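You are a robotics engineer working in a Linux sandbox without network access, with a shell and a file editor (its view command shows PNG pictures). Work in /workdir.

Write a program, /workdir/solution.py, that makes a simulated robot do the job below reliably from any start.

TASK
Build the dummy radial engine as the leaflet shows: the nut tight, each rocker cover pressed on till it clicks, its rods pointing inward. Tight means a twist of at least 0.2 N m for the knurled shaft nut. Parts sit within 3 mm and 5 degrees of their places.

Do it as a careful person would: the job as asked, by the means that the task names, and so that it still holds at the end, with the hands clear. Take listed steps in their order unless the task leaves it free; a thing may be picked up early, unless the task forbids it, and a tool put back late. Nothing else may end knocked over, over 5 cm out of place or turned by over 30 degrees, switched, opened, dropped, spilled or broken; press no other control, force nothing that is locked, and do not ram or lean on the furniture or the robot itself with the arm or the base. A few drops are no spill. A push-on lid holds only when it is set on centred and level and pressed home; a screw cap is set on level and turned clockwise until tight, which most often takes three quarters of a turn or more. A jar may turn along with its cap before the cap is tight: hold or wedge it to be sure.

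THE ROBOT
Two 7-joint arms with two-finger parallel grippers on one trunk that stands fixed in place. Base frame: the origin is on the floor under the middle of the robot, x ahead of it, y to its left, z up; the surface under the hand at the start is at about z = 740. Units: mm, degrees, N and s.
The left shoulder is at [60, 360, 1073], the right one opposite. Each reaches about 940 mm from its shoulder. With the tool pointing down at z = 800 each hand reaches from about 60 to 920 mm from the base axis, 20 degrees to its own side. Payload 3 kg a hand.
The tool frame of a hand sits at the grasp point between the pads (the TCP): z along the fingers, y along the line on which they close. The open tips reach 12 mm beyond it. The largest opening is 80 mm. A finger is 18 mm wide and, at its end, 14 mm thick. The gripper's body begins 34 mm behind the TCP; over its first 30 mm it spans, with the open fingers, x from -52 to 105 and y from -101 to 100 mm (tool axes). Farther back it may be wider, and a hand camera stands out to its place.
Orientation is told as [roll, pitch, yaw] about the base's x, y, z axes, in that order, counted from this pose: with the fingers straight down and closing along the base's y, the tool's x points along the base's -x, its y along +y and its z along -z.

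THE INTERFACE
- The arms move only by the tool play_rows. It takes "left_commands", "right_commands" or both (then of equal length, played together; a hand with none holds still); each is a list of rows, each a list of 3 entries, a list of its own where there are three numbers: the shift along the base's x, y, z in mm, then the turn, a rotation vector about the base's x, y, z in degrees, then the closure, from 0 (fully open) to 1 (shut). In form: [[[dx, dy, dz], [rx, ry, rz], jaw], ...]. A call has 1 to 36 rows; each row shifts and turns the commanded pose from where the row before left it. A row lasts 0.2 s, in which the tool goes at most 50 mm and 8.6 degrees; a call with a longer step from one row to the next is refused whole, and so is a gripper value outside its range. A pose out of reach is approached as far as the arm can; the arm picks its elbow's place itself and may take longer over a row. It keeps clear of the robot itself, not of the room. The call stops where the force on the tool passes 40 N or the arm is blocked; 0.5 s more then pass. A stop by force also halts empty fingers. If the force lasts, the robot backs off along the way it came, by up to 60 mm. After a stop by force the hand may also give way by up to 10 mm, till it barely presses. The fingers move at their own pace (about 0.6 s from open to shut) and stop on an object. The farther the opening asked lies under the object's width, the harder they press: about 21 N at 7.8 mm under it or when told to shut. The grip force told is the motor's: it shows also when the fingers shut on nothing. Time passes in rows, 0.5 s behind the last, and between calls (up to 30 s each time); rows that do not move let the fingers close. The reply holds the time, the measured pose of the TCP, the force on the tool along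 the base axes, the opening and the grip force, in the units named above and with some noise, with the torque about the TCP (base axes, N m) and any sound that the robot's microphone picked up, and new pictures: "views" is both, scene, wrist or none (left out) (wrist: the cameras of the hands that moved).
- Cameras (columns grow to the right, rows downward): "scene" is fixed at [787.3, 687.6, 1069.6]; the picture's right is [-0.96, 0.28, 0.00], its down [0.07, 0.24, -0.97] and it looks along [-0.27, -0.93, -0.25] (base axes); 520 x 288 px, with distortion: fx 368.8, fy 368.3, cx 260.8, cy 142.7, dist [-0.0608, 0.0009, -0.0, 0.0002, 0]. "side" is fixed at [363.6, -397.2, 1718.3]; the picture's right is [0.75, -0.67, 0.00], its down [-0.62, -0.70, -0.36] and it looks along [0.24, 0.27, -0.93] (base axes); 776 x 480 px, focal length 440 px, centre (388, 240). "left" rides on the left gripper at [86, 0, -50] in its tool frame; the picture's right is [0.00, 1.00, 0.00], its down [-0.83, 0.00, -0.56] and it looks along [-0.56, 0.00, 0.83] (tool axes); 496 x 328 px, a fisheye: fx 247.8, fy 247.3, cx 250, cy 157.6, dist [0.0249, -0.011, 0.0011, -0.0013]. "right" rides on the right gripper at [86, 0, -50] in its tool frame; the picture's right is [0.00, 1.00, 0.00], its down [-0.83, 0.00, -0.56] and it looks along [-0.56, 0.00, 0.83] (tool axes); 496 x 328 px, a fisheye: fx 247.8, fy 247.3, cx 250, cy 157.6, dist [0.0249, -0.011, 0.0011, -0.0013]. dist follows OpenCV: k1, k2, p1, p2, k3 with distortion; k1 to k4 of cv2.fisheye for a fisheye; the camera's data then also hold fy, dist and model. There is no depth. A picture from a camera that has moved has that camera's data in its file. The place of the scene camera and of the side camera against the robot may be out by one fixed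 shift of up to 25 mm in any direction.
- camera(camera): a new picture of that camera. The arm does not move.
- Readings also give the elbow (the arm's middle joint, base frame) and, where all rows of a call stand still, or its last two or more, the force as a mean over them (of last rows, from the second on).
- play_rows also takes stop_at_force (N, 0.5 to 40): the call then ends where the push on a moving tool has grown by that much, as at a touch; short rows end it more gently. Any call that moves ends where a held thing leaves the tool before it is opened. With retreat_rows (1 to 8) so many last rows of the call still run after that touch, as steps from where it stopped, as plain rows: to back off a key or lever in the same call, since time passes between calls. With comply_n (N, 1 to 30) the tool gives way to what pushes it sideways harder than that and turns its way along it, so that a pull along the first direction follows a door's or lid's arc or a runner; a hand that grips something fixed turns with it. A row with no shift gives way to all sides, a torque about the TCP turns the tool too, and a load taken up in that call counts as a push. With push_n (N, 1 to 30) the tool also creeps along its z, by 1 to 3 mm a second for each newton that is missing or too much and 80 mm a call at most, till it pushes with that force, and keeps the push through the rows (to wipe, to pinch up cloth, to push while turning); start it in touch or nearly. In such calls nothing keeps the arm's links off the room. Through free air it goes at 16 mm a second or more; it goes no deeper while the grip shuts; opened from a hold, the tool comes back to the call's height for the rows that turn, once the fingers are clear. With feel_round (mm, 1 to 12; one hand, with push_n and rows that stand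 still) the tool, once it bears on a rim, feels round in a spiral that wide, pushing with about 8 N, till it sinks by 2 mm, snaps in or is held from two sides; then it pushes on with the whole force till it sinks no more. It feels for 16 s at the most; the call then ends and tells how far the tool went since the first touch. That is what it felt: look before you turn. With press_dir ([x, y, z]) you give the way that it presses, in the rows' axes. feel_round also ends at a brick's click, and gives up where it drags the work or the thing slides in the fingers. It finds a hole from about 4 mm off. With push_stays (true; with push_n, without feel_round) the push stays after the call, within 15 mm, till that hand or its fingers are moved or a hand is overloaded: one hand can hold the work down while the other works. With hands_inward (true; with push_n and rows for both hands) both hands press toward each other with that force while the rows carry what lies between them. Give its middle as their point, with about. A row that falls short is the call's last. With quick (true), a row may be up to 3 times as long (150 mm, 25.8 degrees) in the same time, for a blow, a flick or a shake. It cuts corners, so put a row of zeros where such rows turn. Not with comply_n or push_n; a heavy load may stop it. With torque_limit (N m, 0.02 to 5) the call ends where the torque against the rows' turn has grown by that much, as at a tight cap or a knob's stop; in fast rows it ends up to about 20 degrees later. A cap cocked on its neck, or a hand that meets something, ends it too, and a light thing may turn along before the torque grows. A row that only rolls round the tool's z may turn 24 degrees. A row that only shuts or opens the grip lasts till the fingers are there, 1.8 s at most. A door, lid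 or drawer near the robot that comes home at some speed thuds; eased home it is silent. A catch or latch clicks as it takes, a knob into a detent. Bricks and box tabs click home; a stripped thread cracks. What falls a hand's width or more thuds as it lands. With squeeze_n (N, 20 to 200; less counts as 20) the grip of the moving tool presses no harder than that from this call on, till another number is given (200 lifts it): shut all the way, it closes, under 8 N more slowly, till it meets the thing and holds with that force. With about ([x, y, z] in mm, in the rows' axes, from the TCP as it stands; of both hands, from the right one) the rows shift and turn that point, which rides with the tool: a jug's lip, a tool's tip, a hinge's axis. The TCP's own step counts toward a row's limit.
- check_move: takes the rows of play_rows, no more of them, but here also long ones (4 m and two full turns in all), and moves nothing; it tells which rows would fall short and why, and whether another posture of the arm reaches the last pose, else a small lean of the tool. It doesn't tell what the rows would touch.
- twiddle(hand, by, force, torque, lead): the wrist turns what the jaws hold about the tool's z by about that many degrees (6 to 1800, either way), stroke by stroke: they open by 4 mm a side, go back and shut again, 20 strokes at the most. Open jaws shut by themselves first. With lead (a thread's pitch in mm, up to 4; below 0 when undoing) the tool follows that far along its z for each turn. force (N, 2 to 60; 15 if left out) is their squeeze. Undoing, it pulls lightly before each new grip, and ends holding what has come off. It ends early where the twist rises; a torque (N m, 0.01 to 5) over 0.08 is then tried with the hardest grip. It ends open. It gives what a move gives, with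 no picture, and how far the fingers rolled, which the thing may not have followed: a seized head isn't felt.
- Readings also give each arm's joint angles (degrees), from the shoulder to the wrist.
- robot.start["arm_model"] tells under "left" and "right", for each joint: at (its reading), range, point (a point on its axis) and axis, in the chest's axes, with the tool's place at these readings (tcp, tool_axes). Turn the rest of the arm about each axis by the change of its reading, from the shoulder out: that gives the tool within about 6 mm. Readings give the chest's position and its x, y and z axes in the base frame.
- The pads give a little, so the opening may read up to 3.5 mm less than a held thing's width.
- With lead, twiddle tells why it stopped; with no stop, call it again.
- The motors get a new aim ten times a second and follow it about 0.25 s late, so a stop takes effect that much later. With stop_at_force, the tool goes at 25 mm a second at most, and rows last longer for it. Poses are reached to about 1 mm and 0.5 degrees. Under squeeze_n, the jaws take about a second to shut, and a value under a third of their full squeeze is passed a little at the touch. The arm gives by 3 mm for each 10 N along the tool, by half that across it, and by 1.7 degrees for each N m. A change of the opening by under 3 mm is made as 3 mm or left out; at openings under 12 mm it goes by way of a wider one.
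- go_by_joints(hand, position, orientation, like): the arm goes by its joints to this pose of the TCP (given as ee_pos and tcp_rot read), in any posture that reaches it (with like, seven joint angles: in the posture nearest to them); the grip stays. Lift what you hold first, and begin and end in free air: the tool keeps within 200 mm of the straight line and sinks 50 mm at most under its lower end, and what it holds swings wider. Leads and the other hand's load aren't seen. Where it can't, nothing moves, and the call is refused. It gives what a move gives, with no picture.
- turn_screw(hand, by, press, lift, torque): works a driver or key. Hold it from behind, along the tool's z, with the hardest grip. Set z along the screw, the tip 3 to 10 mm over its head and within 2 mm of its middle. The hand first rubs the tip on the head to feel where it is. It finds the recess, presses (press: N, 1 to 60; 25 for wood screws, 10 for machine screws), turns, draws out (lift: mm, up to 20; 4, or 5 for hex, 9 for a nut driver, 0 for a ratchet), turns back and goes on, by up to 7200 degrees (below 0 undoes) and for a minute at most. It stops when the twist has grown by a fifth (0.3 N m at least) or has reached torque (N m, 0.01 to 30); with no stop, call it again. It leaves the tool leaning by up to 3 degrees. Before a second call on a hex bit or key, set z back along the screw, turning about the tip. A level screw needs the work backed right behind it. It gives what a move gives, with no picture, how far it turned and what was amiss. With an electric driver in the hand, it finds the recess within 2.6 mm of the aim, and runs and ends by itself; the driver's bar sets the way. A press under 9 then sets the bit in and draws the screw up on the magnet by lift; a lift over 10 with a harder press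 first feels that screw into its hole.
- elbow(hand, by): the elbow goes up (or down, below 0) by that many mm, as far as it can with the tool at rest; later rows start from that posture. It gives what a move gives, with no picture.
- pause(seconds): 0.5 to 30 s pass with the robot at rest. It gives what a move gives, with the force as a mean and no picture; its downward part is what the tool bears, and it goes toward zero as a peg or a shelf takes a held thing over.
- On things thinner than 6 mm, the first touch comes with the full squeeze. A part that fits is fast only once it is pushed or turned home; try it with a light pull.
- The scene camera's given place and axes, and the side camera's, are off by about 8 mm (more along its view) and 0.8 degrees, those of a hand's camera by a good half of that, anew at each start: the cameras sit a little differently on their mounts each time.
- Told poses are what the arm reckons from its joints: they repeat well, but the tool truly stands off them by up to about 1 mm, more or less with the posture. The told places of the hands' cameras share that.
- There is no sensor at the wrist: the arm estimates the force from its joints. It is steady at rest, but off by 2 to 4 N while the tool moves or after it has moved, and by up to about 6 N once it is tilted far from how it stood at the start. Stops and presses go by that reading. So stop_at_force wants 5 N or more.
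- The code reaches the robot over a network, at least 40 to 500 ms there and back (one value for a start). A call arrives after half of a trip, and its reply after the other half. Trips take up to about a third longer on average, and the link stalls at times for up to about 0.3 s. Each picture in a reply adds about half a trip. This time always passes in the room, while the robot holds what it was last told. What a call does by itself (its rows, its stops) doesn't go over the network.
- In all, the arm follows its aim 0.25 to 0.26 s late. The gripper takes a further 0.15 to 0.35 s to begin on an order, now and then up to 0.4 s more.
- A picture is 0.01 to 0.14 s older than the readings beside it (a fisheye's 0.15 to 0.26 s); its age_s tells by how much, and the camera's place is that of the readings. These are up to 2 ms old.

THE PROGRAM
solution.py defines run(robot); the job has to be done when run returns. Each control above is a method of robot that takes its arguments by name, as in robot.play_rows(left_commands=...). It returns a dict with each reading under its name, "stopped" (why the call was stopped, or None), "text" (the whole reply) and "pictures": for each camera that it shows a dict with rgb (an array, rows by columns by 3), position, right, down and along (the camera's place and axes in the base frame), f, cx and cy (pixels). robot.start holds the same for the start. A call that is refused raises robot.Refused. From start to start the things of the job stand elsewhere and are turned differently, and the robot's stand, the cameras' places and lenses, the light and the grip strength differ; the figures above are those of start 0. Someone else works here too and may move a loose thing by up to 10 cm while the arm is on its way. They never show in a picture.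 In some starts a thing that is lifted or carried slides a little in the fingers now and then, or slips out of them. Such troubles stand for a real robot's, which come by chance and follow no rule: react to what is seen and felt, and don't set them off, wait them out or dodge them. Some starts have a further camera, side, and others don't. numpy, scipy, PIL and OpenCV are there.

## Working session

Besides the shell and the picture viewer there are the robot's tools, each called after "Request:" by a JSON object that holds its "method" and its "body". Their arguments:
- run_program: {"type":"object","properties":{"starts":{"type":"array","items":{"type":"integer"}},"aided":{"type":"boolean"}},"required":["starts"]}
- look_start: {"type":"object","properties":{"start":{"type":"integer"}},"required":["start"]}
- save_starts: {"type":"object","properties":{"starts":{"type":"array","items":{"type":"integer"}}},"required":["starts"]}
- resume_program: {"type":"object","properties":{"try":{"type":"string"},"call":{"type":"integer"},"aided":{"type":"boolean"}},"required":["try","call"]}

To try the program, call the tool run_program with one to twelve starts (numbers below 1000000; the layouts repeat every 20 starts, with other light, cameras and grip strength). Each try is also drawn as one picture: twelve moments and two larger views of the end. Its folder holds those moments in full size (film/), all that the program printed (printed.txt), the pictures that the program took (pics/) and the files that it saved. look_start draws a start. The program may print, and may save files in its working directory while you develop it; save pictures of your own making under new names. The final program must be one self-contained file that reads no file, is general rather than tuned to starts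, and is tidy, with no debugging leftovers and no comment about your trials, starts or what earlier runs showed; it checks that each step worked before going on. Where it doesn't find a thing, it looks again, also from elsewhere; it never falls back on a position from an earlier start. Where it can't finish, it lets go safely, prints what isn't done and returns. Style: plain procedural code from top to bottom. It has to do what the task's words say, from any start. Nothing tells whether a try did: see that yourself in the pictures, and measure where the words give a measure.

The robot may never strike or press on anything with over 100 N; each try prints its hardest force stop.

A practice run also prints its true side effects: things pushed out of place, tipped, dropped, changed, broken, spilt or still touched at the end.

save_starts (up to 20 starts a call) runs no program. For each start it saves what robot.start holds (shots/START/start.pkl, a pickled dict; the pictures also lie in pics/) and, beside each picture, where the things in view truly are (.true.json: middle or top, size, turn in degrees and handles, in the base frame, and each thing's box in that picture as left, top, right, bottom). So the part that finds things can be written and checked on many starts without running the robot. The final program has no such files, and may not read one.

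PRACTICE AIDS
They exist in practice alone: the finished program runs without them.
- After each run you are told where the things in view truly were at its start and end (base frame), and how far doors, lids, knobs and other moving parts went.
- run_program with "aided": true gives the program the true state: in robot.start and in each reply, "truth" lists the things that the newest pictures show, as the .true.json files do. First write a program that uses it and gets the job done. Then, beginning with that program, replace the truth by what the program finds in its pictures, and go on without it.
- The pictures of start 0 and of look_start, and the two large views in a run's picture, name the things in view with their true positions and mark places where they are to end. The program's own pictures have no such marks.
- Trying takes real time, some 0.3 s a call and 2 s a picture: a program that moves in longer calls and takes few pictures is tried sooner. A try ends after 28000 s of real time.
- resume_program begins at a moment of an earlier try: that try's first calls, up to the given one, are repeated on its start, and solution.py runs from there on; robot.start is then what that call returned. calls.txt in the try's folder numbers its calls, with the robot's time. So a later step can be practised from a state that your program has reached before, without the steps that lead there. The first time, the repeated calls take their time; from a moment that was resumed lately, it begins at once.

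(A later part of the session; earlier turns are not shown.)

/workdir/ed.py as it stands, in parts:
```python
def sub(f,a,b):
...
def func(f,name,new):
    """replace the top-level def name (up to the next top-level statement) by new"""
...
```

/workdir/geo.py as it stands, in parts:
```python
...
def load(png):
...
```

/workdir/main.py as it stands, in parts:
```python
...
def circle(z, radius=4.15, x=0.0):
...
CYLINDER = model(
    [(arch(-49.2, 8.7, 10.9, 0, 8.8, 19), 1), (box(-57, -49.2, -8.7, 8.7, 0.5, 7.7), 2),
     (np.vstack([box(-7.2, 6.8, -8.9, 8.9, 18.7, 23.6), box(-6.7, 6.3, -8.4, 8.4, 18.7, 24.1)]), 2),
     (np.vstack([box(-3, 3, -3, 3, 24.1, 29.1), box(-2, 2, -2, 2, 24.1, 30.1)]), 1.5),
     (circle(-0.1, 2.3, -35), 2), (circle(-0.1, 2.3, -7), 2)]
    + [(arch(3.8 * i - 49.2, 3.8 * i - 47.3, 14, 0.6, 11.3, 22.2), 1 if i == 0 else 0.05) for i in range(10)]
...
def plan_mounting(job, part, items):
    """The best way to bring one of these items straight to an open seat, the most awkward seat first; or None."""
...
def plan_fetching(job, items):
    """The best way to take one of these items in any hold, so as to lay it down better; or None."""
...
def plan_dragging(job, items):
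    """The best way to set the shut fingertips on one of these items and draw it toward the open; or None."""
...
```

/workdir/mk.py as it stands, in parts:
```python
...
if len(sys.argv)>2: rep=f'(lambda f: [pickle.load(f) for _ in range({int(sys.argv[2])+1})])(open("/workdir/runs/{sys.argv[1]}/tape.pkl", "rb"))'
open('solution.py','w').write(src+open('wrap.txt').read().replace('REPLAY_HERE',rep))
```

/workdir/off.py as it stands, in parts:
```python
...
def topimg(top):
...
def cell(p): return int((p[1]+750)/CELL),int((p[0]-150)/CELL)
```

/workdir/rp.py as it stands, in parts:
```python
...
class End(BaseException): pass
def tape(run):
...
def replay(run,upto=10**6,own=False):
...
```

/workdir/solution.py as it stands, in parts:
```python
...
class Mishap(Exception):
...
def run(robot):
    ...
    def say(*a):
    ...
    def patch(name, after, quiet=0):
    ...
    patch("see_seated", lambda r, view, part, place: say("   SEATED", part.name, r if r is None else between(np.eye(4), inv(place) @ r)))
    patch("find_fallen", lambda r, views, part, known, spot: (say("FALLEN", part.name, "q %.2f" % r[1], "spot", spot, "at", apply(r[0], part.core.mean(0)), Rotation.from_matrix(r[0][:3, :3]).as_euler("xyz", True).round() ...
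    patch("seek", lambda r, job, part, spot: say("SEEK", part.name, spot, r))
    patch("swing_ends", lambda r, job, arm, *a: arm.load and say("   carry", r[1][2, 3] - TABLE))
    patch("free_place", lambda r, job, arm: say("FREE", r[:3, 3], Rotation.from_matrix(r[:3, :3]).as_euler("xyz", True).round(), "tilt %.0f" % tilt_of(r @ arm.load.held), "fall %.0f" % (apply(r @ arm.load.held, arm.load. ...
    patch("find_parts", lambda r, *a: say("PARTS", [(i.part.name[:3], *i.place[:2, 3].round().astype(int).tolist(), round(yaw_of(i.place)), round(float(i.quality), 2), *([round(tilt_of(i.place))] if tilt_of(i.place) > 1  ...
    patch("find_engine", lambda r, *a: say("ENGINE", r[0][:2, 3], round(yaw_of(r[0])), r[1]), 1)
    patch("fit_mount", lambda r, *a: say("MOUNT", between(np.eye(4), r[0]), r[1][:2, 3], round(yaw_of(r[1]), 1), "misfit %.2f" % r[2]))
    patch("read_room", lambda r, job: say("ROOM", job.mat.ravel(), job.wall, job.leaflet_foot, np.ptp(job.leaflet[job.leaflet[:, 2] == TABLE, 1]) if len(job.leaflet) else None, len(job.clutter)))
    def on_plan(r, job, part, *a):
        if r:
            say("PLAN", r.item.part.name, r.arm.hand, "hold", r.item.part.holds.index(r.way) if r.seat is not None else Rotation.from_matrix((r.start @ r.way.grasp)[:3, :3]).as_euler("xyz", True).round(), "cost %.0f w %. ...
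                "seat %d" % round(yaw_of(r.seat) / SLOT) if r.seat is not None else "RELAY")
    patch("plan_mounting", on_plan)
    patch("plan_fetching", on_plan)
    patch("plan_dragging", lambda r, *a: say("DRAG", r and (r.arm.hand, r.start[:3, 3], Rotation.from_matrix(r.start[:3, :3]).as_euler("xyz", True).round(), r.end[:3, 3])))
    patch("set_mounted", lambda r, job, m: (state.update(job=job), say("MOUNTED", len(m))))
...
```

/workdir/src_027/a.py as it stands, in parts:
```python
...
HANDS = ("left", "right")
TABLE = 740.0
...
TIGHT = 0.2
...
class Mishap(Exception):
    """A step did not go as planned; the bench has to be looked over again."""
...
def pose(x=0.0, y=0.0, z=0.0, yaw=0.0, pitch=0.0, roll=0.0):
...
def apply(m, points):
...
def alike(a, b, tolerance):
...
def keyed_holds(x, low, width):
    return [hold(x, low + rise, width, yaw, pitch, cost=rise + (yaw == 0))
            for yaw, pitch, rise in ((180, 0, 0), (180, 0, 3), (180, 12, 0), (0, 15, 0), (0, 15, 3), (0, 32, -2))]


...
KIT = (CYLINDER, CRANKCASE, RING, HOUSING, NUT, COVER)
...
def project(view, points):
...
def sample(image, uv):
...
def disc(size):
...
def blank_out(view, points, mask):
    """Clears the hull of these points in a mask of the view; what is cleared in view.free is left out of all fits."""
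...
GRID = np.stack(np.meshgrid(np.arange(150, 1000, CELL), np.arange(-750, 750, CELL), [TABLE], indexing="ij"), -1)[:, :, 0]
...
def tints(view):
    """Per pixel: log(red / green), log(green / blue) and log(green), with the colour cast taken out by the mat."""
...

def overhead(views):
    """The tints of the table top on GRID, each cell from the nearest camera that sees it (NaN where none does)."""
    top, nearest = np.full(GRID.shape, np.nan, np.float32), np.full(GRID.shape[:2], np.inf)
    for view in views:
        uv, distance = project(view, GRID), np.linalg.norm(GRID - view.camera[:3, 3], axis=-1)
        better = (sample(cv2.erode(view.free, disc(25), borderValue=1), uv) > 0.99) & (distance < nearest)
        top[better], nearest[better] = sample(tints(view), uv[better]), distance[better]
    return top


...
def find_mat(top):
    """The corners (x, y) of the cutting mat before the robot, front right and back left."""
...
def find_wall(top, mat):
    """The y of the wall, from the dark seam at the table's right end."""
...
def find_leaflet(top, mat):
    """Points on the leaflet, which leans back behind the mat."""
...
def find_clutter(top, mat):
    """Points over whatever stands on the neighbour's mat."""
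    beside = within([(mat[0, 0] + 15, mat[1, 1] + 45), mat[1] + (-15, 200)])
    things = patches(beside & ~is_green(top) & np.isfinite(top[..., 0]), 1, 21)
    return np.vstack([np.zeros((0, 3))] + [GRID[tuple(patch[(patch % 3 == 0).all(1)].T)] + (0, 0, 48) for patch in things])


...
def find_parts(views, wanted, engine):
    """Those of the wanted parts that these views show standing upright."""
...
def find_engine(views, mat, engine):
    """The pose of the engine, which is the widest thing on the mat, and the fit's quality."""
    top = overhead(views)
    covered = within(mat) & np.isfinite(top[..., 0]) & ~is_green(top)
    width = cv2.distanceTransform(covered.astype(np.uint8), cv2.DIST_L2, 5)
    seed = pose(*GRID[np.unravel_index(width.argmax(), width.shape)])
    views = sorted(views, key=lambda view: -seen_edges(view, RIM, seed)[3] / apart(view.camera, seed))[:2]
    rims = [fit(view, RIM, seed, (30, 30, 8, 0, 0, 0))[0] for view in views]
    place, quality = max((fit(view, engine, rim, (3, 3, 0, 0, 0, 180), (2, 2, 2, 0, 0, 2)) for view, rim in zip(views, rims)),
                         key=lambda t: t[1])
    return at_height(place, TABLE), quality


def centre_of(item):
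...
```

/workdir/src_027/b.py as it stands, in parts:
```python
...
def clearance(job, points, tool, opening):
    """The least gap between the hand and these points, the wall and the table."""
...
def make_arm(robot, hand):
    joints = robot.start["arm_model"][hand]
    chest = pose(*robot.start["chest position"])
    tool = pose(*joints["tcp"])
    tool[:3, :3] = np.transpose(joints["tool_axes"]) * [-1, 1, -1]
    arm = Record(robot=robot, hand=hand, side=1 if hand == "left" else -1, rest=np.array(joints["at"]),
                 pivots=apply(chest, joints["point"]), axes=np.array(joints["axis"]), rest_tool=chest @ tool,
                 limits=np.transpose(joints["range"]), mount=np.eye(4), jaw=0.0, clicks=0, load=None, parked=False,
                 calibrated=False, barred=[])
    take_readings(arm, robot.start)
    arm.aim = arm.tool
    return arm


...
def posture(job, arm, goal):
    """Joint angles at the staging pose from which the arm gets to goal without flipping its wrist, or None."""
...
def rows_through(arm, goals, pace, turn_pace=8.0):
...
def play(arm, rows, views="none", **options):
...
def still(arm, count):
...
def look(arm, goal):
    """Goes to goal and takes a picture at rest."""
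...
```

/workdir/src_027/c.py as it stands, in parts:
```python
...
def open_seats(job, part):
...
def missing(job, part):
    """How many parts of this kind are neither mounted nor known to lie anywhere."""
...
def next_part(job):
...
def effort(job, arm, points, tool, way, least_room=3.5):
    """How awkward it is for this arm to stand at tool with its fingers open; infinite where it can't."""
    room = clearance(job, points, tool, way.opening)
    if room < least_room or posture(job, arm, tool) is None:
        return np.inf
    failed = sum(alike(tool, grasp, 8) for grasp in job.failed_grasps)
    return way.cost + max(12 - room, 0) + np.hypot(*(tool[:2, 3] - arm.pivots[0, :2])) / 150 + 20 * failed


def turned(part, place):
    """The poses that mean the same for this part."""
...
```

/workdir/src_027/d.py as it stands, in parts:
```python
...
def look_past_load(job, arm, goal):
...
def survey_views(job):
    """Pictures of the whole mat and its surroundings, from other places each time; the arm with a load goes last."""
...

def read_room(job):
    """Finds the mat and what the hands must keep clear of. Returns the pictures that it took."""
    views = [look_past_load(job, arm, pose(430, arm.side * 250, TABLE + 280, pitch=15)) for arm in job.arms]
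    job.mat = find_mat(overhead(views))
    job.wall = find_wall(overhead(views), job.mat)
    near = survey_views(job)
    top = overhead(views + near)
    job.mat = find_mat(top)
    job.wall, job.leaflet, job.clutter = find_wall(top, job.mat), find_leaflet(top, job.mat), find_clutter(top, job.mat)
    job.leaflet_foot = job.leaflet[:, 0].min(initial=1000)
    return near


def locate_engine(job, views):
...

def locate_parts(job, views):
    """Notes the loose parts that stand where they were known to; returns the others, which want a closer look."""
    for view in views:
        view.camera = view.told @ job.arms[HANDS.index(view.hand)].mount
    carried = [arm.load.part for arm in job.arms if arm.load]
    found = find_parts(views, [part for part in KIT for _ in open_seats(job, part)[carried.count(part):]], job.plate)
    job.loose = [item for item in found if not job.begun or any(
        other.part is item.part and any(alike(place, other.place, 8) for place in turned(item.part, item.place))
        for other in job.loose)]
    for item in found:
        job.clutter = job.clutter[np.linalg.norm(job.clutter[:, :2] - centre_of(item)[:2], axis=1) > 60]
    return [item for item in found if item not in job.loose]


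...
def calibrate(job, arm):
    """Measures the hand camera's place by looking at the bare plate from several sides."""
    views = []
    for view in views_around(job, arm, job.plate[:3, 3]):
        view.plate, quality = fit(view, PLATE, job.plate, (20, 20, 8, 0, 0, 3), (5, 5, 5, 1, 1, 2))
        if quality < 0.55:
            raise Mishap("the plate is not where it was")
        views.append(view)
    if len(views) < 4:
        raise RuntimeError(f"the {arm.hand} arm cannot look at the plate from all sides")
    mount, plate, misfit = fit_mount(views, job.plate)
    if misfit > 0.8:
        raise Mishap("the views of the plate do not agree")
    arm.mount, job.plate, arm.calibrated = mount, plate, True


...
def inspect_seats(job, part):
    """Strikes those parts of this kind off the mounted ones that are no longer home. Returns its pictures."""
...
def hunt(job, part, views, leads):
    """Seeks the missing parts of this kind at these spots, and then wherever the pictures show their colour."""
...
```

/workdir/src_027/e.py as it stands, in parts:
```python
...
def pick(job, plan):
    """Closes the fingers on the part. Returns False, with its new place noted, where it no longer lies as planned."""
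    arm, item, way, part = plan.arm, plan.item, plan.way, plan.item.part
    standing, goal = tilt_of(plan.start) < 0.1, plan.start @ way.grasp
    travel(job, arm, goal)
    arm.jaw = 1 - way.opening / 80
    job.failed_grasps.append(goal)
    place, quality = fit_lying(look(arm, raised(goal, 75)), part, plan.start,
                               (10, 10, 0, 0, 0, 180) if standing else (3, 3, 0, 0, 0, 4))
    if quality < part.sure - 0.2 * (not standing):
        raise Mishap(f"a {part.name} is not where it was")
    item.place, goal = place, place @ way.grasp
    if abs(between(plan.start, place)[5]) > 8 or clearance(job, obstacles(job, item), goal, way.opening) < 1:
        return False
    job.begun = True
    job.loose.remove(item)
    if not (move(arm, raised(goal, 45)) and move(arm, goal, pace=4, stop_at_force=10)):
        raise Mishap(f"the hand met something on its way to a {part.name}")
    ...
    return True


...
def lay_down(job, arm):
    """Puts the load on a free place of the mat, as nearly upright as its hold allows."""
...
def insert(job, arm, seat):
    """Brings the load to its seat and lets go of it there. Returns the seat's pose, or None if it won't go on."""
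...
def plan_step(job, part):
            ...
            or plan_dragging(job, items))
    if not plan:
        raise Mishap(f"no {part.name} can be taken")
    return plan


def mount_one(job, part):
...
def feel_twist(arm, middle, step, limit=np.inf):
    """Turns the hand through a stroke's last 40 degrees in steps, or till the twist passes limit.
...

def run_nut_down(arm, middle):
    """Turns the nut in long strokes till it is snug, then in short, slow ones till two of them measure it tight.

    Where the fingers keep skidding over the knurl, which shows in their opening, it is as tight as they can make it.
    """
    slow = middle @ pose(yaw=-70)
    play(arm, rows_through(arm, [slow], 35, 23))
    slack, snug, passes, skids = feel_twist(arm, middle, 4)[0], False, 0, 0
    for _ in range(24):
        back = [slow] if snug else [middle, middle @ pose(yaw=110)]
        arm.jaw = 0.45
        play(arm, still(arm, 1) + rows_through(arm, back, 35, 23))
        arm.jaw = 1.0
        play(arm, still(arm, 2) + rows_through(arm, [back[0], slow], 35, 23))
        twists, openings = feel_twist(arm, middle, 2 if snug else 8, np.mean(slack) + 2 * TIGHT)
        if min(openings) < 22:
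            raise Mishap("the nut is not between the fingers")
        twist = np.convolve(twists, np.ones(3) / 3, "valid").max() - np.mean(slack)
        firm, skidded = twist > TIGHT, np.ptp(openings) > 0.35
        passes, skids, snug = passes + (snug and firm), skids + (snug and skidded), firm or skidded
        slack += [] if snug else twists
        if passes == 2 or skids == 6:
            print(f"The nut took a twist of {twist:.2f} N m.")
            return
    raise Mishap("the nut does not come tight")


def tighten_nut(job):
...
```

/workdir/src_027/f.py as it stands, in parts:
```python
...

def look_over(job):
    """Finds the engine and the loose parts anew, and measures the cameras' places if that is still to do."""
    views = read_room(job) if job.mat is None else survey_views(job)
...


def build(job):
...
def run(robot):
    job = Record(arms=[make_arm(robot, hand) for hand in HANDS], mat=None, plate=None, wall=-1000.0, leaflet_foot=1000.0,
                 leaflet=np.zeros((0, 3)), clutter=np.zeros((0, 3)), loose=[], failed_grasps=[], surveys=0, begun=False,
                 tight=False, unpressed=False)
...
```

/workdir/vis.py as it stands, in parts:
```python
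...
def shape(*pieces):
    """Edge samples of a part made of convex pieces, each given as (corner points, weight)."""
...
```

```bash
cd /workdir && export OMP_NUM_THREADS=1 OPENBLAS_NUM_THREADS=1; cat ed.py; cat > /tmp/e1.py <<'EOF'
from ed import *
func('src/a.py','overhead','''def overhead(views, items=()):
    """The tints of the table top on GRID, each cell from the nearest camera that sees it past the items, else NaN."""
    top, nearest = np.full(GRID.shape, np.nan, np.float32), np.full(GRID.shape[:2], np.inf)
    for view in views:
        clear = cv2.erode(view.free, disc(25), borderValue=1)
        for item in items:
            blank_out(view, apply(item.place, item.part.cloud), clear)
        uv, distance = project(view, GRID), np.linalg.norm(GRID - view.camera[:3, 3], axis=-1)
        better = (sample(clear, uv) > 0.99) & (distance < nearest)
        top[better], nearest[better] = sample(tints(view), uv[better]), distance[better]
    return top
''')
sub('src/a.py','(30, 30, 8, 0, 0, 0))[0]','(30, 30, 18, 0, 0, 0))[0]')
sub('src/a.py','(0, 32, -2))]','(0, 32, -1))]')
func('src/d.py','read_room','''def read_room(job, views):
    """Finds the mat and what the hands must keep clear of."""
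    top = overhead(views, job.loose)
    job.mat = find_mat(top)
    job.wall, job.leaflet, job.clutter = find_wall(top, job.mat), find_leaflet(top, job.mat), find_clutter(top, job.mat)
    job.leaflet_foot = job.leaflet[:, 0].min(initial=1000)
''')
func('src/d.py','locate_parts','''def locate_parts(job, views):
    """Notes the loose parts that stand where they were known to; returns the others, which want a closer look."""
    carried = [arm.load.part for arm in job.arms if arm.load]
    found = find_parts(views, [part for part in KIT for _ in open_seats(job, part)[carried.count(part):]], job.plate)
    job.loose = [item for item in found if any(
        other.part is item.part and any(alike(place, other.place, 8) for place in turned(item.part, item.place))
        for other in job.loose)]
    return [item for item in found if item not in job.loose]
''')
sub('src/d.py','(20, 20, 8, 0, 0, 3), (5, 5, 5, 1, 1, 2))','(20, 20, 20, 0, 0, 3), (5, 5, 10, 1, 1, 2))')
sub('src/d.py','arm.mount, job.plate, arm.calibrated = mount, plate, True','arm.mount, job.plate = mount, plate')
sub('src/b.py','''parked=False,
                 calibrated=False, barred=[])''','''parked=False,
                 barred=[])''')
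func('src/f.py','look_over','''def get_bearings(job):
    """Finds the room and the engine, measures the cameras' places on it, and with these finds the parts and the room."""
    wide = [look_past_load(job, arm, pose(430, arm.side * 250, TABLE + 280, pitch=15)) for arm in job.arms]
    job.mat = find_mat(overhead(wide))
    job.wall = find_wall(overhead(wide), job.mat)
    views = survey_views(job)
    read_room(job, wide + views)
    locate_engine(job, views)
    for arm in job.arms:
        calibrate(job, arm)
    for view in wide + views:
        view.camera = view.told @ job.arms[HANDS.index(view.hand)].mount
    job.loose = find_parts(views, [part for part in KIT for _ in part.seats], job.plate)
    read_room(job, wide + views)
    job.ready = True
    for part in KIT:
        hunt(job, part, views, [])


def look_over(job):
    """Finds the engine and the loose parts anew, with the hands emptied."""
    views = survey_views(job)
    locate_engine(job, views)
    doubtful = locate_parts(job, views)
    for arm in job.arms:
        if arm.load:
            lay_down(job, arm)
    if any(missing(job, part) for part in KIT):
        views += inspect_seats(job, next_part(job))
    for part in KIT:
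        hunt(job, part, views, [centre_of(item) for item in doubtful if item.part is part])
''')
sub('src/f.py','''            look_over(job)
            build(job)''','''            if job.ready:
                look_over(job)
            else:
                get_bearings(job)
            build(job)''')
sub('src/f.py','begun=False','ready=False')
sub('src/e.py','''    job.begun = True
''','')
sub('src/c.py','''    room = clearance(job, points, tool, way.opening)
    if room < least_room or posture(job, arm, tool) is None:
        return np.inf
    failed = sum(alike(tool, grasp, 8) for grasp in job.failed_grasps)
''','''    room, failed = clearance(job, points, tool, way.opening), sum(alike(tool, grasp, 8) for grasp in job.failed_grasps)
    if room < least_room or failed > 1 or posture(job, arm, tool) is None:
        return np.inf
''')
sub('src/e.py','''    if not plan:
        raise Mishap(f"no {part.name} can be taken")
''','''    if not plan:
        for item in items:  # what seems to stand right beside it may be its own shadow
            job.clutter = job.clutter[np.linalg.norm(job.clutter[:, :2] - centre_of(item)[:2], axis=1) > 60]
        raise Mishap(f"no {part.name} can be taken")
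''')
func('src/e.py','run_nut_down','''def run_nut_down(arm, middle):
    """Turns the nut in long, light strokes till it is snug, then in short, firm ones till two measure it tight.

    Where the fingers keep skidding over the knurl, which shows in their opening, it is as tight as they can make it.
    """
    slow = middle @ pose(yaw=-70)
    play(arm, rows_through(arm, [slow], 35, 23))
    slack, snug, peaks, skids = feel_twist(arm, middle, 4)[0], False, [], 0
    for _ in range(28):
        back = [slow] if snug else [middle, middle @ pose(yaw=110)]
        arm.jaw = 0.45
        play(arm, still(arm, 1) + rows_through(arm, back, 35, 23))
        arm.jaw = 1.0 if snug else 1 - 22 / 80
        play(arm, still(arm, 2) + rows_through(arm, [back[0], slow], 35, 23))
        twists, openings = feel_twist(arm, middle, 2 if snug else 8, np.mean(slack) + 2 * TIGHT)
        if min(openings) < 23.5:
            raise Mishap("the nut is not between the fingers")
        peak = np.convolve(twists, np.ones(3) / 3, "valid").max() - np.mean(slack)
        if snug:
            peaks, skids = peaks + [peak], skids + (np.ptp(openings) > 0.35)
            if sum(twist > TIGHT for twist in peaks) == 2 or skids == 6:
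                print(f"The nut took a twist of {max(peaks):.2f} N m.")
                return
        snug = peak > TIGHT or np.mean(twists) - np.mean(slack) > TIGHT / 2 or np.ptp(openings) > 0.25
        slack += [] if snug else twists
    raise Mishap("the nut does not come tight")
''')
sub('wrap.txt','patch("read_room", lambda r, job: say(','patch("read_room", lambda r, job, views: say(')
EOF
python3 /tmp/e1.py 2>&1 || PYTHONPATH=. python3 /tmp/e1.py; grep -n "begun\|calibrated" src/*.py wrap.txt tplan.py; python3 mk.py
```

```text
def sub(f,a,b):
    s=open('/workdir/'+f).read(); assert s.count(a)==1,(f,a,s.count(a)); open('/workdir/'+f,'w').write(s.replace(a,b))
def func(f,name,new):
    """replace the top-level def name (up to the next top-level statement) by new"""
    import re
    s=open('/workdir/'+f).read(); m=re.search(r'^def '+name+r'\(.*?(?=\n\n\n|\n*\Z)',s,re.S|re.M); assert m,name
    if new: s=s[:m.start()]+new.strip('\n')+s[m.end():]
    else: s=s[:m.start()]+s[m.end():].lstrip('\n')
    open('/workdir/'+f,'w').write(s.rstrip('\n')+'\n')
tplan.py:7:                  loose=[Record(part=KIT[k],place=p) for k,p in d['K']],failed_grasps=[],begun=False,surveys=0)
```

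```bash
cd /workdir && export OMP_NUM_THREADS=1 OPENBLAS_NUM_THREADS=1; cat > /tmp/t1.py <<'EOF'
import sys; sys.path.insert(0,'/workdir')
from rp import *
run=sys.argv[1]
t=time.time()
r=replay(run,int(sys.argv[2]))
print('\n'.join(l[:250] for l in r.log.split('\n') if not l.startswith('#')), time.time()-t)
EOF
(python3 /tmp/t1.py 027_start135 31 > /tmp/o1 &  python3 /tmp/t1.py 027_start139 64 > /tmp/o2; wait); cat /tmp/o1 /tmp/o2
```

```text
MOUNTED 0
ROOM [ 280. -456.  640.  304.] -540.0 672.26 440.0 614
ENGINE [441.73 -76.13] -100 0.8440657307364049
   fit engine q 0.86 [-4.48  0.35 14.39  0.2   0.26  0.07] at [442.86 -71.78 754.39] -100.1
   fit engine q 0.81 [-3.78 -0.48 15.37  0.12  0.31  0.09] at [441.92 -72.32 755.37] -100.1
REFUSED go_by_joints [501.730542073904, -86.12817526200787, 915.0] [0.0, 0.0, -89.99999999999999] 'refused'
REFUSED go_by_joints [461.730542073904, -146.1281752620079, 965.0] [0.0, 0.0, 0.0] 'refused'
REFUSED go_by_joints [501.730542073904, -86.12817526200787, 965.0] [0.0, 0.0, -89.99999999999999] 'refused'
REFUSED go_by_joints [501.730542073904, -86.12817526200787, 915.0] [0.0, 0.0, -89.99999999999999] 'refused'
SAY Looking again: the left arm found no way
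REFUSED go_by_joints [430.0, 250.0, 1020.0] [0.0, 15.000000000000009, 0.0] 'refused'
REFUSED go_by_joints [461.730542073904, -146.1281752620079, 965.0] [0.0, 0.0, 0.0] 'refused'
REFUSED go_by_joints [430.0, 250.0, 1070.0] [0.0, 0.0, 0.0] 'refused'
REFUSED go_by_joints [430.0, 250.0, 1020.0] [0.0, 15.000000000000009, 0.0] 'refused'
SAY Looking again: the left arm found no way
SAY Looking again: the left arm does not reach a place
SAY Looking again: the left arm does not reach a place
SAY Looking again: the left arm does not reach a place
SAY Looking again: the left arm does not reach a place
SAY Looking again: the left arm does not reach a place
SAY Stopping: too much went wrong
REFUSED go_by_joints [300.0, 540.0, 1140.0] [0.0, 0.0, 0.0] 'refused'
REFUSED go_by_joints [461.730542073904, -146.1281752620079, 965.0] [0.0, 0.0, 0.0] 'refused'
REFUSED go_by_joints [300.0, 540.0, 1190.0] [0.0, 0.0, 0.0] 'refused'
REFUSED go_by_joints [300.0, 540.0, 1140.0] [0.0, 0.0, 0.0] 'refused'
SAY While taking a hand clear: the left arm found no way
SAY Not done: 7 x cylinder not mounted; 1 x crankcase front not mounted; 1 x ignition ring not mounted; 1 x gear housing not mounted; 1 x shaft nut not mounted; 7 x rocker cover not mounted; the nut is not tight
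END cpu 2
 2.0183959007263184
MOUNTED 0
ROOM [ 332. -460.  686.  294.] -548.0 712.3000000000001 440.0 668
ENGINE [557.92 -89.38] -45 0.83091724930547
   fit engine q 0.86 [ 1.61  3.73 -3.26 -0.18  0.29  0.15] at [561.7  -87.9  736.74] -45.1
   fit engine q 0.84 [ 1.15  3.1  -2.45 -0.29  0.35  0.15] at [560.93 -88.01 737.55] -45.1
   fit engine q 0.87 [-1.36 -1.42 -3.2   0.37  0.15  0.17] at [555.95 -89.41 736.8 ] -45.1
   fit engine q 0.83 [-1.57 -1.06 -2.27  0.4   0.06  0.19] at [556.07 -89.01 737.73] -45.1
   fit engine q 0.82 [-6.22  2.03 -2.7   0.23 -0.5   0.16] at [554.98 -83.53 737.3 ] -45.1
   fit engine q 0.85 [-6.06  1.71 -3.46  0.24 -0.43  0.21] at [554.87 -83.87 736.54] -45.0
MOUNT [ 3.06 -2.73 -4.49 -0.46 -0.3   0.15] [558.13 -85.82] -45.4 misfit 0.37
   fit engine q 0.85 [ 1.55 -2.52  3.36  0.05 -0.33 -0.1 ] at [557.44 -88.7  743.36] -45.4
   fit engine q 0.83 [ 1.45 -2.55  3.16 -0.01 -0.2  -0.09] at [557.34 -88.65 743.16] -45.4
   fit engine q 0.83 [ 1.85  0.33  3.25  0.25 -0.01 -0.1 ] at [559.67 -86.91 743.25] -45.4
   fit engine q 0.85 [ 1.6   0.09  3.25  0.21  0.05 -0.04] at [559.32 -86.9  743.25] -45.4
   fit engine q 0.84 [-1.    0.43  3.19 -0.04  0.12 -0.05] at [557.74 -84.81 743.19] -45.4
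   fit engine q 0.85 [-0.78  0.18  3.08 -0.01  0.3  -0.08] at [557.71 -85.14 743.08] -45.4
MOUNT [ 1.59 -1.21  2.86  0.13  0.07  0.  ] [557.57 -86.79] -45.4 misfit 0.36
PARTS [('gea', 621, 267, 0, 1.0), ('roc', 379, -284, 10, 0.98), ('roc', 566, -236, 4, 0.97), ('roc', 417, -217, -38, 0.96), ('roc', 619, -363, 10, 0.96), ('roc', 405, -417, -8, 0.95), ('roc', 431, -342, 7, 0.95), ('ign', 374, -95, 0, 0.93), ('roc', 4
ROOM [ 332. -456.  686.  298.] -544.0 715.1200000000001 440.0 640
PLAN cylinder right hold 0 cost 0 w 28/42 tilt 0 from [397.09  27.16 740.  ] 4 seat 1
   fit cylinder q 0.63 [-0.32 -0.69  0.    0.    0.    0.03] at [396.83  26.45 740.  ] 4.1
 9.297698497772217
```

```bash
cd /workdir && export OMP_NUM_THREADS=1 OPENBLAS_NUM_THREADS=1; cat > /tmp/t2.py <<'EOF'
import sys; sys.path.insert(0,'/workdir')
from rp import *
import gc
def getjob(run,upto):
    import off
    src=open('/workdir/main.py').read()
    T=tape(run)
    class Taped:
        Refused=KeyError; start=T[0][2]; n=0
        def __getattr__(s,name):
            def call(**kw):
                s.n+=1
                if T[s.n][0]!=name: raise End()
                return T[s.n][2]
            return call
    keep={}
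    rr=main.read_room
    def rr2(job,views):
        rr(job,views); keep['job']=job; keep['views']=views; keep['n']=keep.get('n',0)+1
        keep['c%d'%keep['n']]=job.clutter.copy()
        if keep['n']==2: raise End()
    main.read_room=rr2
    try: main.run(Taped())
    except End: pass
    main.read_room=rr
    return keep
if __name__=='__main__':
    k=getjob(sys.argv[1],0); job=k['job']
    im=topimg(overhead(k['views'],job.loose)).copy()
    for p in k['c1']: cv2.circle(im,cell(p),0,(255,0,255),-1)
    for p in job.clutter: cv2.circle(im,cell(p),1,(0,0,255),-1)
    for it in job.loose:
        for p in apply(it.place,it.part.cloud)[::5]: cv2.circle(im,cell(p),0,(0,255,255),-1)
    cv2.imwrite('v/m1.png',cv2.resize(im[50:330,330:680],None,fx=3,fy=3,interpolation=cv2.INTER_NEAREST))
    its=[i for i in job.loose if i.part is CYLINDER and i.place[1,3]>job.mat[1,1]-20]
    print([centre_of(i) for i in its])
    for f in (lambda:plan_mounting(job,CYLINDER,its),lambda:plan_fetching(job,its),lambda:plan_dragging(job,its)):
        p=f(); print(p and (p.arm.hand,p.way and (p.way.cost,p.way.width,p.way.opening,Rotation.from_matrix((p.start@p.way.grasp)[:3,:3]).as_euler('xyz',True),(p.start@p.way.grasp)[:3,3])))
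EOF
python3 /tmp/t2.py 027_start139
```

```text
[array([480.53, 307.1 , 754.  ])]
None
('right', (np.float64(17.78037865721925), np.float64(65.92416708386367), np.float64(79.92416708386367), array([  0., -10.,  90.]), array([477.46, 300.07, 755.38])))
('left', None)
```

View /workdir/v/m1.png

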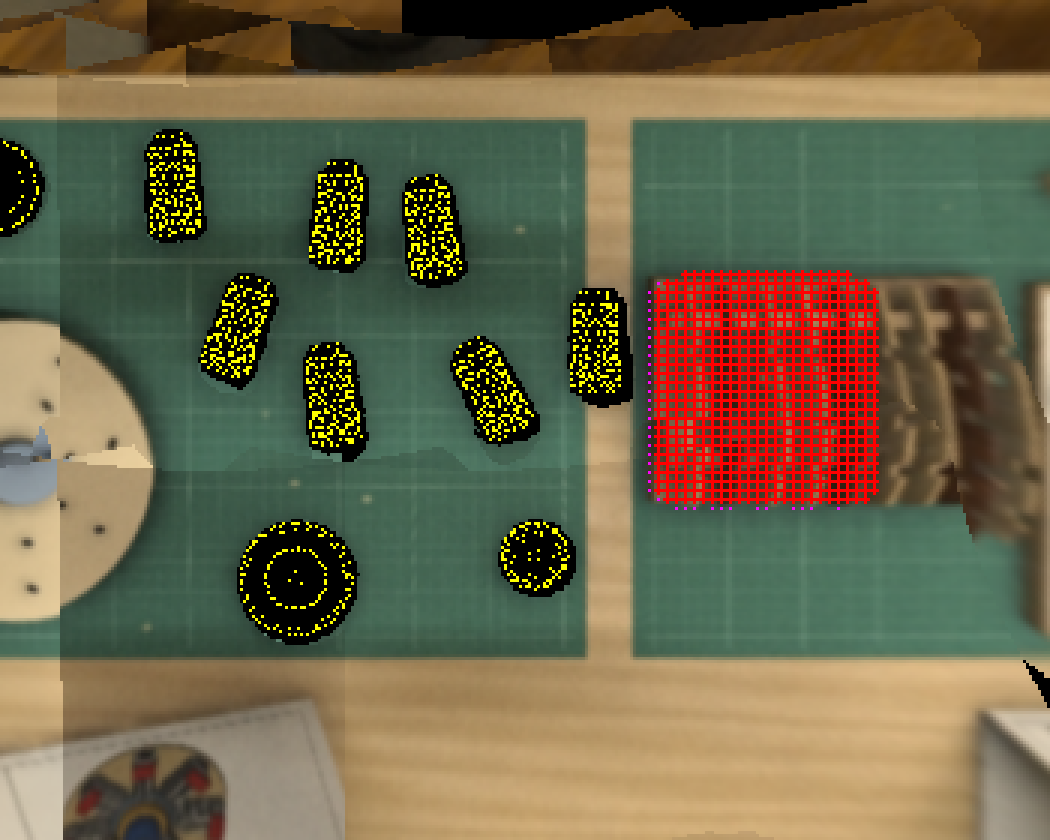

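```bash
cd /workdir && export OMP_NUM_THREADS=1 OPENBLAS_NUM_THREADS=1; python3 - <<'EOF'
from ed import *
sub('src/a.py','mat[1, 1] + 45), mat[1] + (-15, 200)])','mat[1, 1] + 36), mat[1] + (-15, 200)])')
sub('src/a.py','(patch % 3 == 0)','(patch % 2 == 0)')
EOF
python3 /tmp/t2.py 027_start139; time python3 tplan.py | cut -c1-200; python3 mk.py
```

```text
[array([480.53, 307.1 , 754.  ])]
None
('left', (np.float64(22.16327317923254), np.float64(65.92164650756456), np.float64(79.92164650756456), array([  0.,  20., -90.]), array([477.35, 311.06, 756.35])))
('left', None)
0 n18 [6, 6]8 cyl:r0r0r0r0r0r0r0 cra:[l c17 t10 702]l0 ign:r0 gea:l0 sha:r0 roc:r0r0r2r3r0r5r7 t25 carry[85, 125, 125, 75, 125, 85, 95, 75, 135, 125, 125, 125, 115, 125, 95, 135, 85, 145, 95]
1 n18 [6, 6]8 cyl:l0l0l0l0l0l1l1 cra:l0 ign:r0 gea:l0 sha:l0 roc:r0r0r0r0r3r2[r c8 t0 328]r0 t24 carry[75, 75, 75, 125, 85, 145, 135, 135, 125, 125, 125, 85, 125, 125, 85, 135, 95, 125, 85]
2 n18 [6, 6]8 cyl:r0r0r0r0r0r0r1 cra:l0 ign:r0 gea:l0 sha:r0 roc:r0r0r0r0r0r7[r c14 t10 309]r0 t19 carry[95, 125, 85, 125, 85, 125, 85, 135, 125, 125, 125, 125, 125, 135, 85, 125, 85, 125, 85]
3 n18 [6, 6]8 cyl:r0r0r0r0r0r0r1 cra:r0 ign:r0 gea:l0 sha:r0 roc:r0r0r0r0r3r6[r c33 t20 50]r0 t20 carry[115, 125, 75, 125, 85, 125, 95, 135, 125, 125, 125, 125, 85, 135, 85, 95, 85, 105, 85]
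4 n18 [6, 6]8 cyl:l0l0l0l0l0l1l1 cra:l0 ign:r0 gea:l0 sha:r0 roc:r0r3r0r0r3r4[r c11 t10 308]r0 t20 carry[75, 85, 85, 75, 135, 125, 125, 135, 125, 125, 125, 85, 135, 85, 125, 95, 135, 135, 125]
5 n18 [6, 6]8 cyl:l0l0l0l0l0l0l1 cra:l0 ign:r0 gea:l0 sha:[r c10 t10 64]r0 roc:r0r0r0r0r0r3r7 t20 carry[75, 85, 75, 125, 75, 145, 125, 135, 125, 125, 105, 125, 125, 95, 125, 85, 125, 95, 95]
6 n18 [6, 6]8 cyl:l0l0l0l0l0l0l1 cra:l0 ign:r0 gea:l0 sha:r0 roc:r0r0r0r0r0r5r7 t17 carry[75, 85, 75, 125, 75, 155, 125, 135, 125, 125, 125, 125, 85, 155, 85, 125, 115, 95]
7 n18 [6, 6]8 cyl:l0l0l0l0l0l1[l c18 t10 592]l0 cra:l0 ign:r0 gea:r0 sha:r0 roc:r0r0r0r0r3r3[r c9 t10 307]r0 t24 carry[75, 85, 75, 125, 75, 145, 65, 115, 135, 125, 125, 125, 125, 115, 125, 85, 125, 95
8 n18 [6, 6]8 cyl:r0l0r0r0r0r0r1 cra:l0 ign:l0 gea:l0 sha:[r c9 t20 45]r0 roc:r0r0r0r0r2r6r6 t24 carry[125, 75, 125, 75, 125, 85, 105, 135, 125, -205, 205, 95, 125, 115, 125, 85, 125, 95, 125, 125]
9 n18 [6, 6]8 cyl:r0r0r0r0r0r0[l c18 t10 601]l0 cra:l0 ign:r0 gea:r0 sha:r0 roc:r0r0r0r2r5r6[r c18 t40 49]r0 t24 carry[125, 75, 75, 125, 85, 125, 65, 85, 135, 125, 125, 125, 125, 85, 125, 125, 145, 85
10 n18 [6, 6]8 cyl:r0r0r0r0r1r1l1 cra:l0 ign:r0 gea:l0 sha:r0 roc:r0r0r2r2r6r0[r c9 t10 316]r0 t20 carry[75, 85, 125, 75, 125, 85, 125, 135, 125, 125, 125, 85, 125, 95, 135, 85, 85, 95, 85]
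11 n18 [6, 6]8 cyl:l0l0l0l0l0r1r1 cra:r0 ign:r0 gea:r0 sha:r0 roc:r2r0r0r3r3r6[r c15 t20 89]r0 t21 carry[75, 75, 85, 125, 125, 125, 135, 135, 125, 125, 125, 135, 115, 85, 95, 135, 85, 95, 125]
12 n18 [6, 6]8 cyl:r0r0r0r0r0[l c15 t0 614]l0l0 cra:l0 ign:r0 gea:r0 sha:r0 roc:r0r0r0r2r3r2r2 t21 carry[85, 85, 75, 125, 85, 65, 145, 85, 175, 125, 125, 125, 125, 85, 125, 115, 125, 85, 105]
13 n18 [6, 6]8 cyl:r0r0r0r0r0r0r1 cra:l0 ign:r0 gea:r0 sha:r0 roc:r0r0r2r2r5r6[r c13 t20 308]r0 t22 carry[125, 115, 85, 115, 85, 125, 125, 135, 135, 125, 125, 125, 85, 135, 105, 135, 85, 135, 115]
14 n18 [6, 6]8 cyl:l0l0l0l0l0l1l1 cra:l0 ign:r0 gea:r0 sha:r0 roc:r2r0r0r0l6[r c9 t0 311]r0[r c13 t20 80]r0 t25 carry[75, 85, 85, 125, 125, 145, 135, 135, 125, 125, 125, 135, 125, 85, 85, 145, 115, 12
15 n18 [6, 6]8 cyl:l0l0l0l0l1[l c15 t0 727]r0l0 cra:l0 ign:r0 gea:r0 sha:[r c7 t10 63]r0 roc:r0r0r2r0r3r2[r c12 t10 318]r0 t27 carry[75, 85, 65, 125, 135, 65, 125, 125, 135, 125, 125, 65, 125, 125, 85
16 n18 [6, 6]8 cyl:l0l0l0l0l1r1[l c19 t10 604]r0 cra:r0 ign:r0 gea:r0 sha:r0 roc:r2r3r0r3r0r7[r c10 t10 313]r0 t27 carry[75, 75, 85, 115, 135, 135, 75, 125, 135, 125, 125, 125, 125, 125, 85, 95, 125, 
17 n18 [6, 6]8 cyl:l0l0l0l0r0r1r1 cra:r0 ign:r0 gea:l0 sha:r0 roc:r0r0r0r2r6[r c14 t10 307]r0[r c17 t40 74]r0 t26 carry[75, 85, 125, 65, 125, 85, 125, 145, 135, 125, 125, 85, 125, 85, 135, 85, 125, 85
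18 n18 [6, 6]8 cyl:l0l0l0l1l0[l c16 t0 652]r0r1 cra:r0 ign:r0 gea:l0 sha:r0 roc:r0r0l0r0r5r7r6 t25 carry[75, 85, 75, 85, 125, 65, 155, 135, 135, 125, 125, 125, 125, 85, 125, 85, 155, 85, 125]
19 n18 [6, 6]8 cyl:r0r0r0r0r0r0r1 cra:r0 ign:r0 gea:l0 sha:r0 roc:r0r0r0r0r0l6[r c13 t10 303]r0 t23 carry[85, 85, 125, 75, 125, 85, 125, 145, 155, 135, 125, 115, 125, 85, 125, 85, 95, 135, 85]
NOSOLVE 1 right [ 555.11 -278.44  755.71] [  0.    12.   177.42] [   9.2     3.54    0.    144.74   -7.05   20.11 -161.84]
NOSOLVE 0 right [ 532.75 -273.8   755.71] [   0.     12.   -160.04] [ -14.57    0.62   25.    148.82    5.32   18.86 -194.43]
real	3m51.824s
user	6m57.278s
sys	0m36.188s
```

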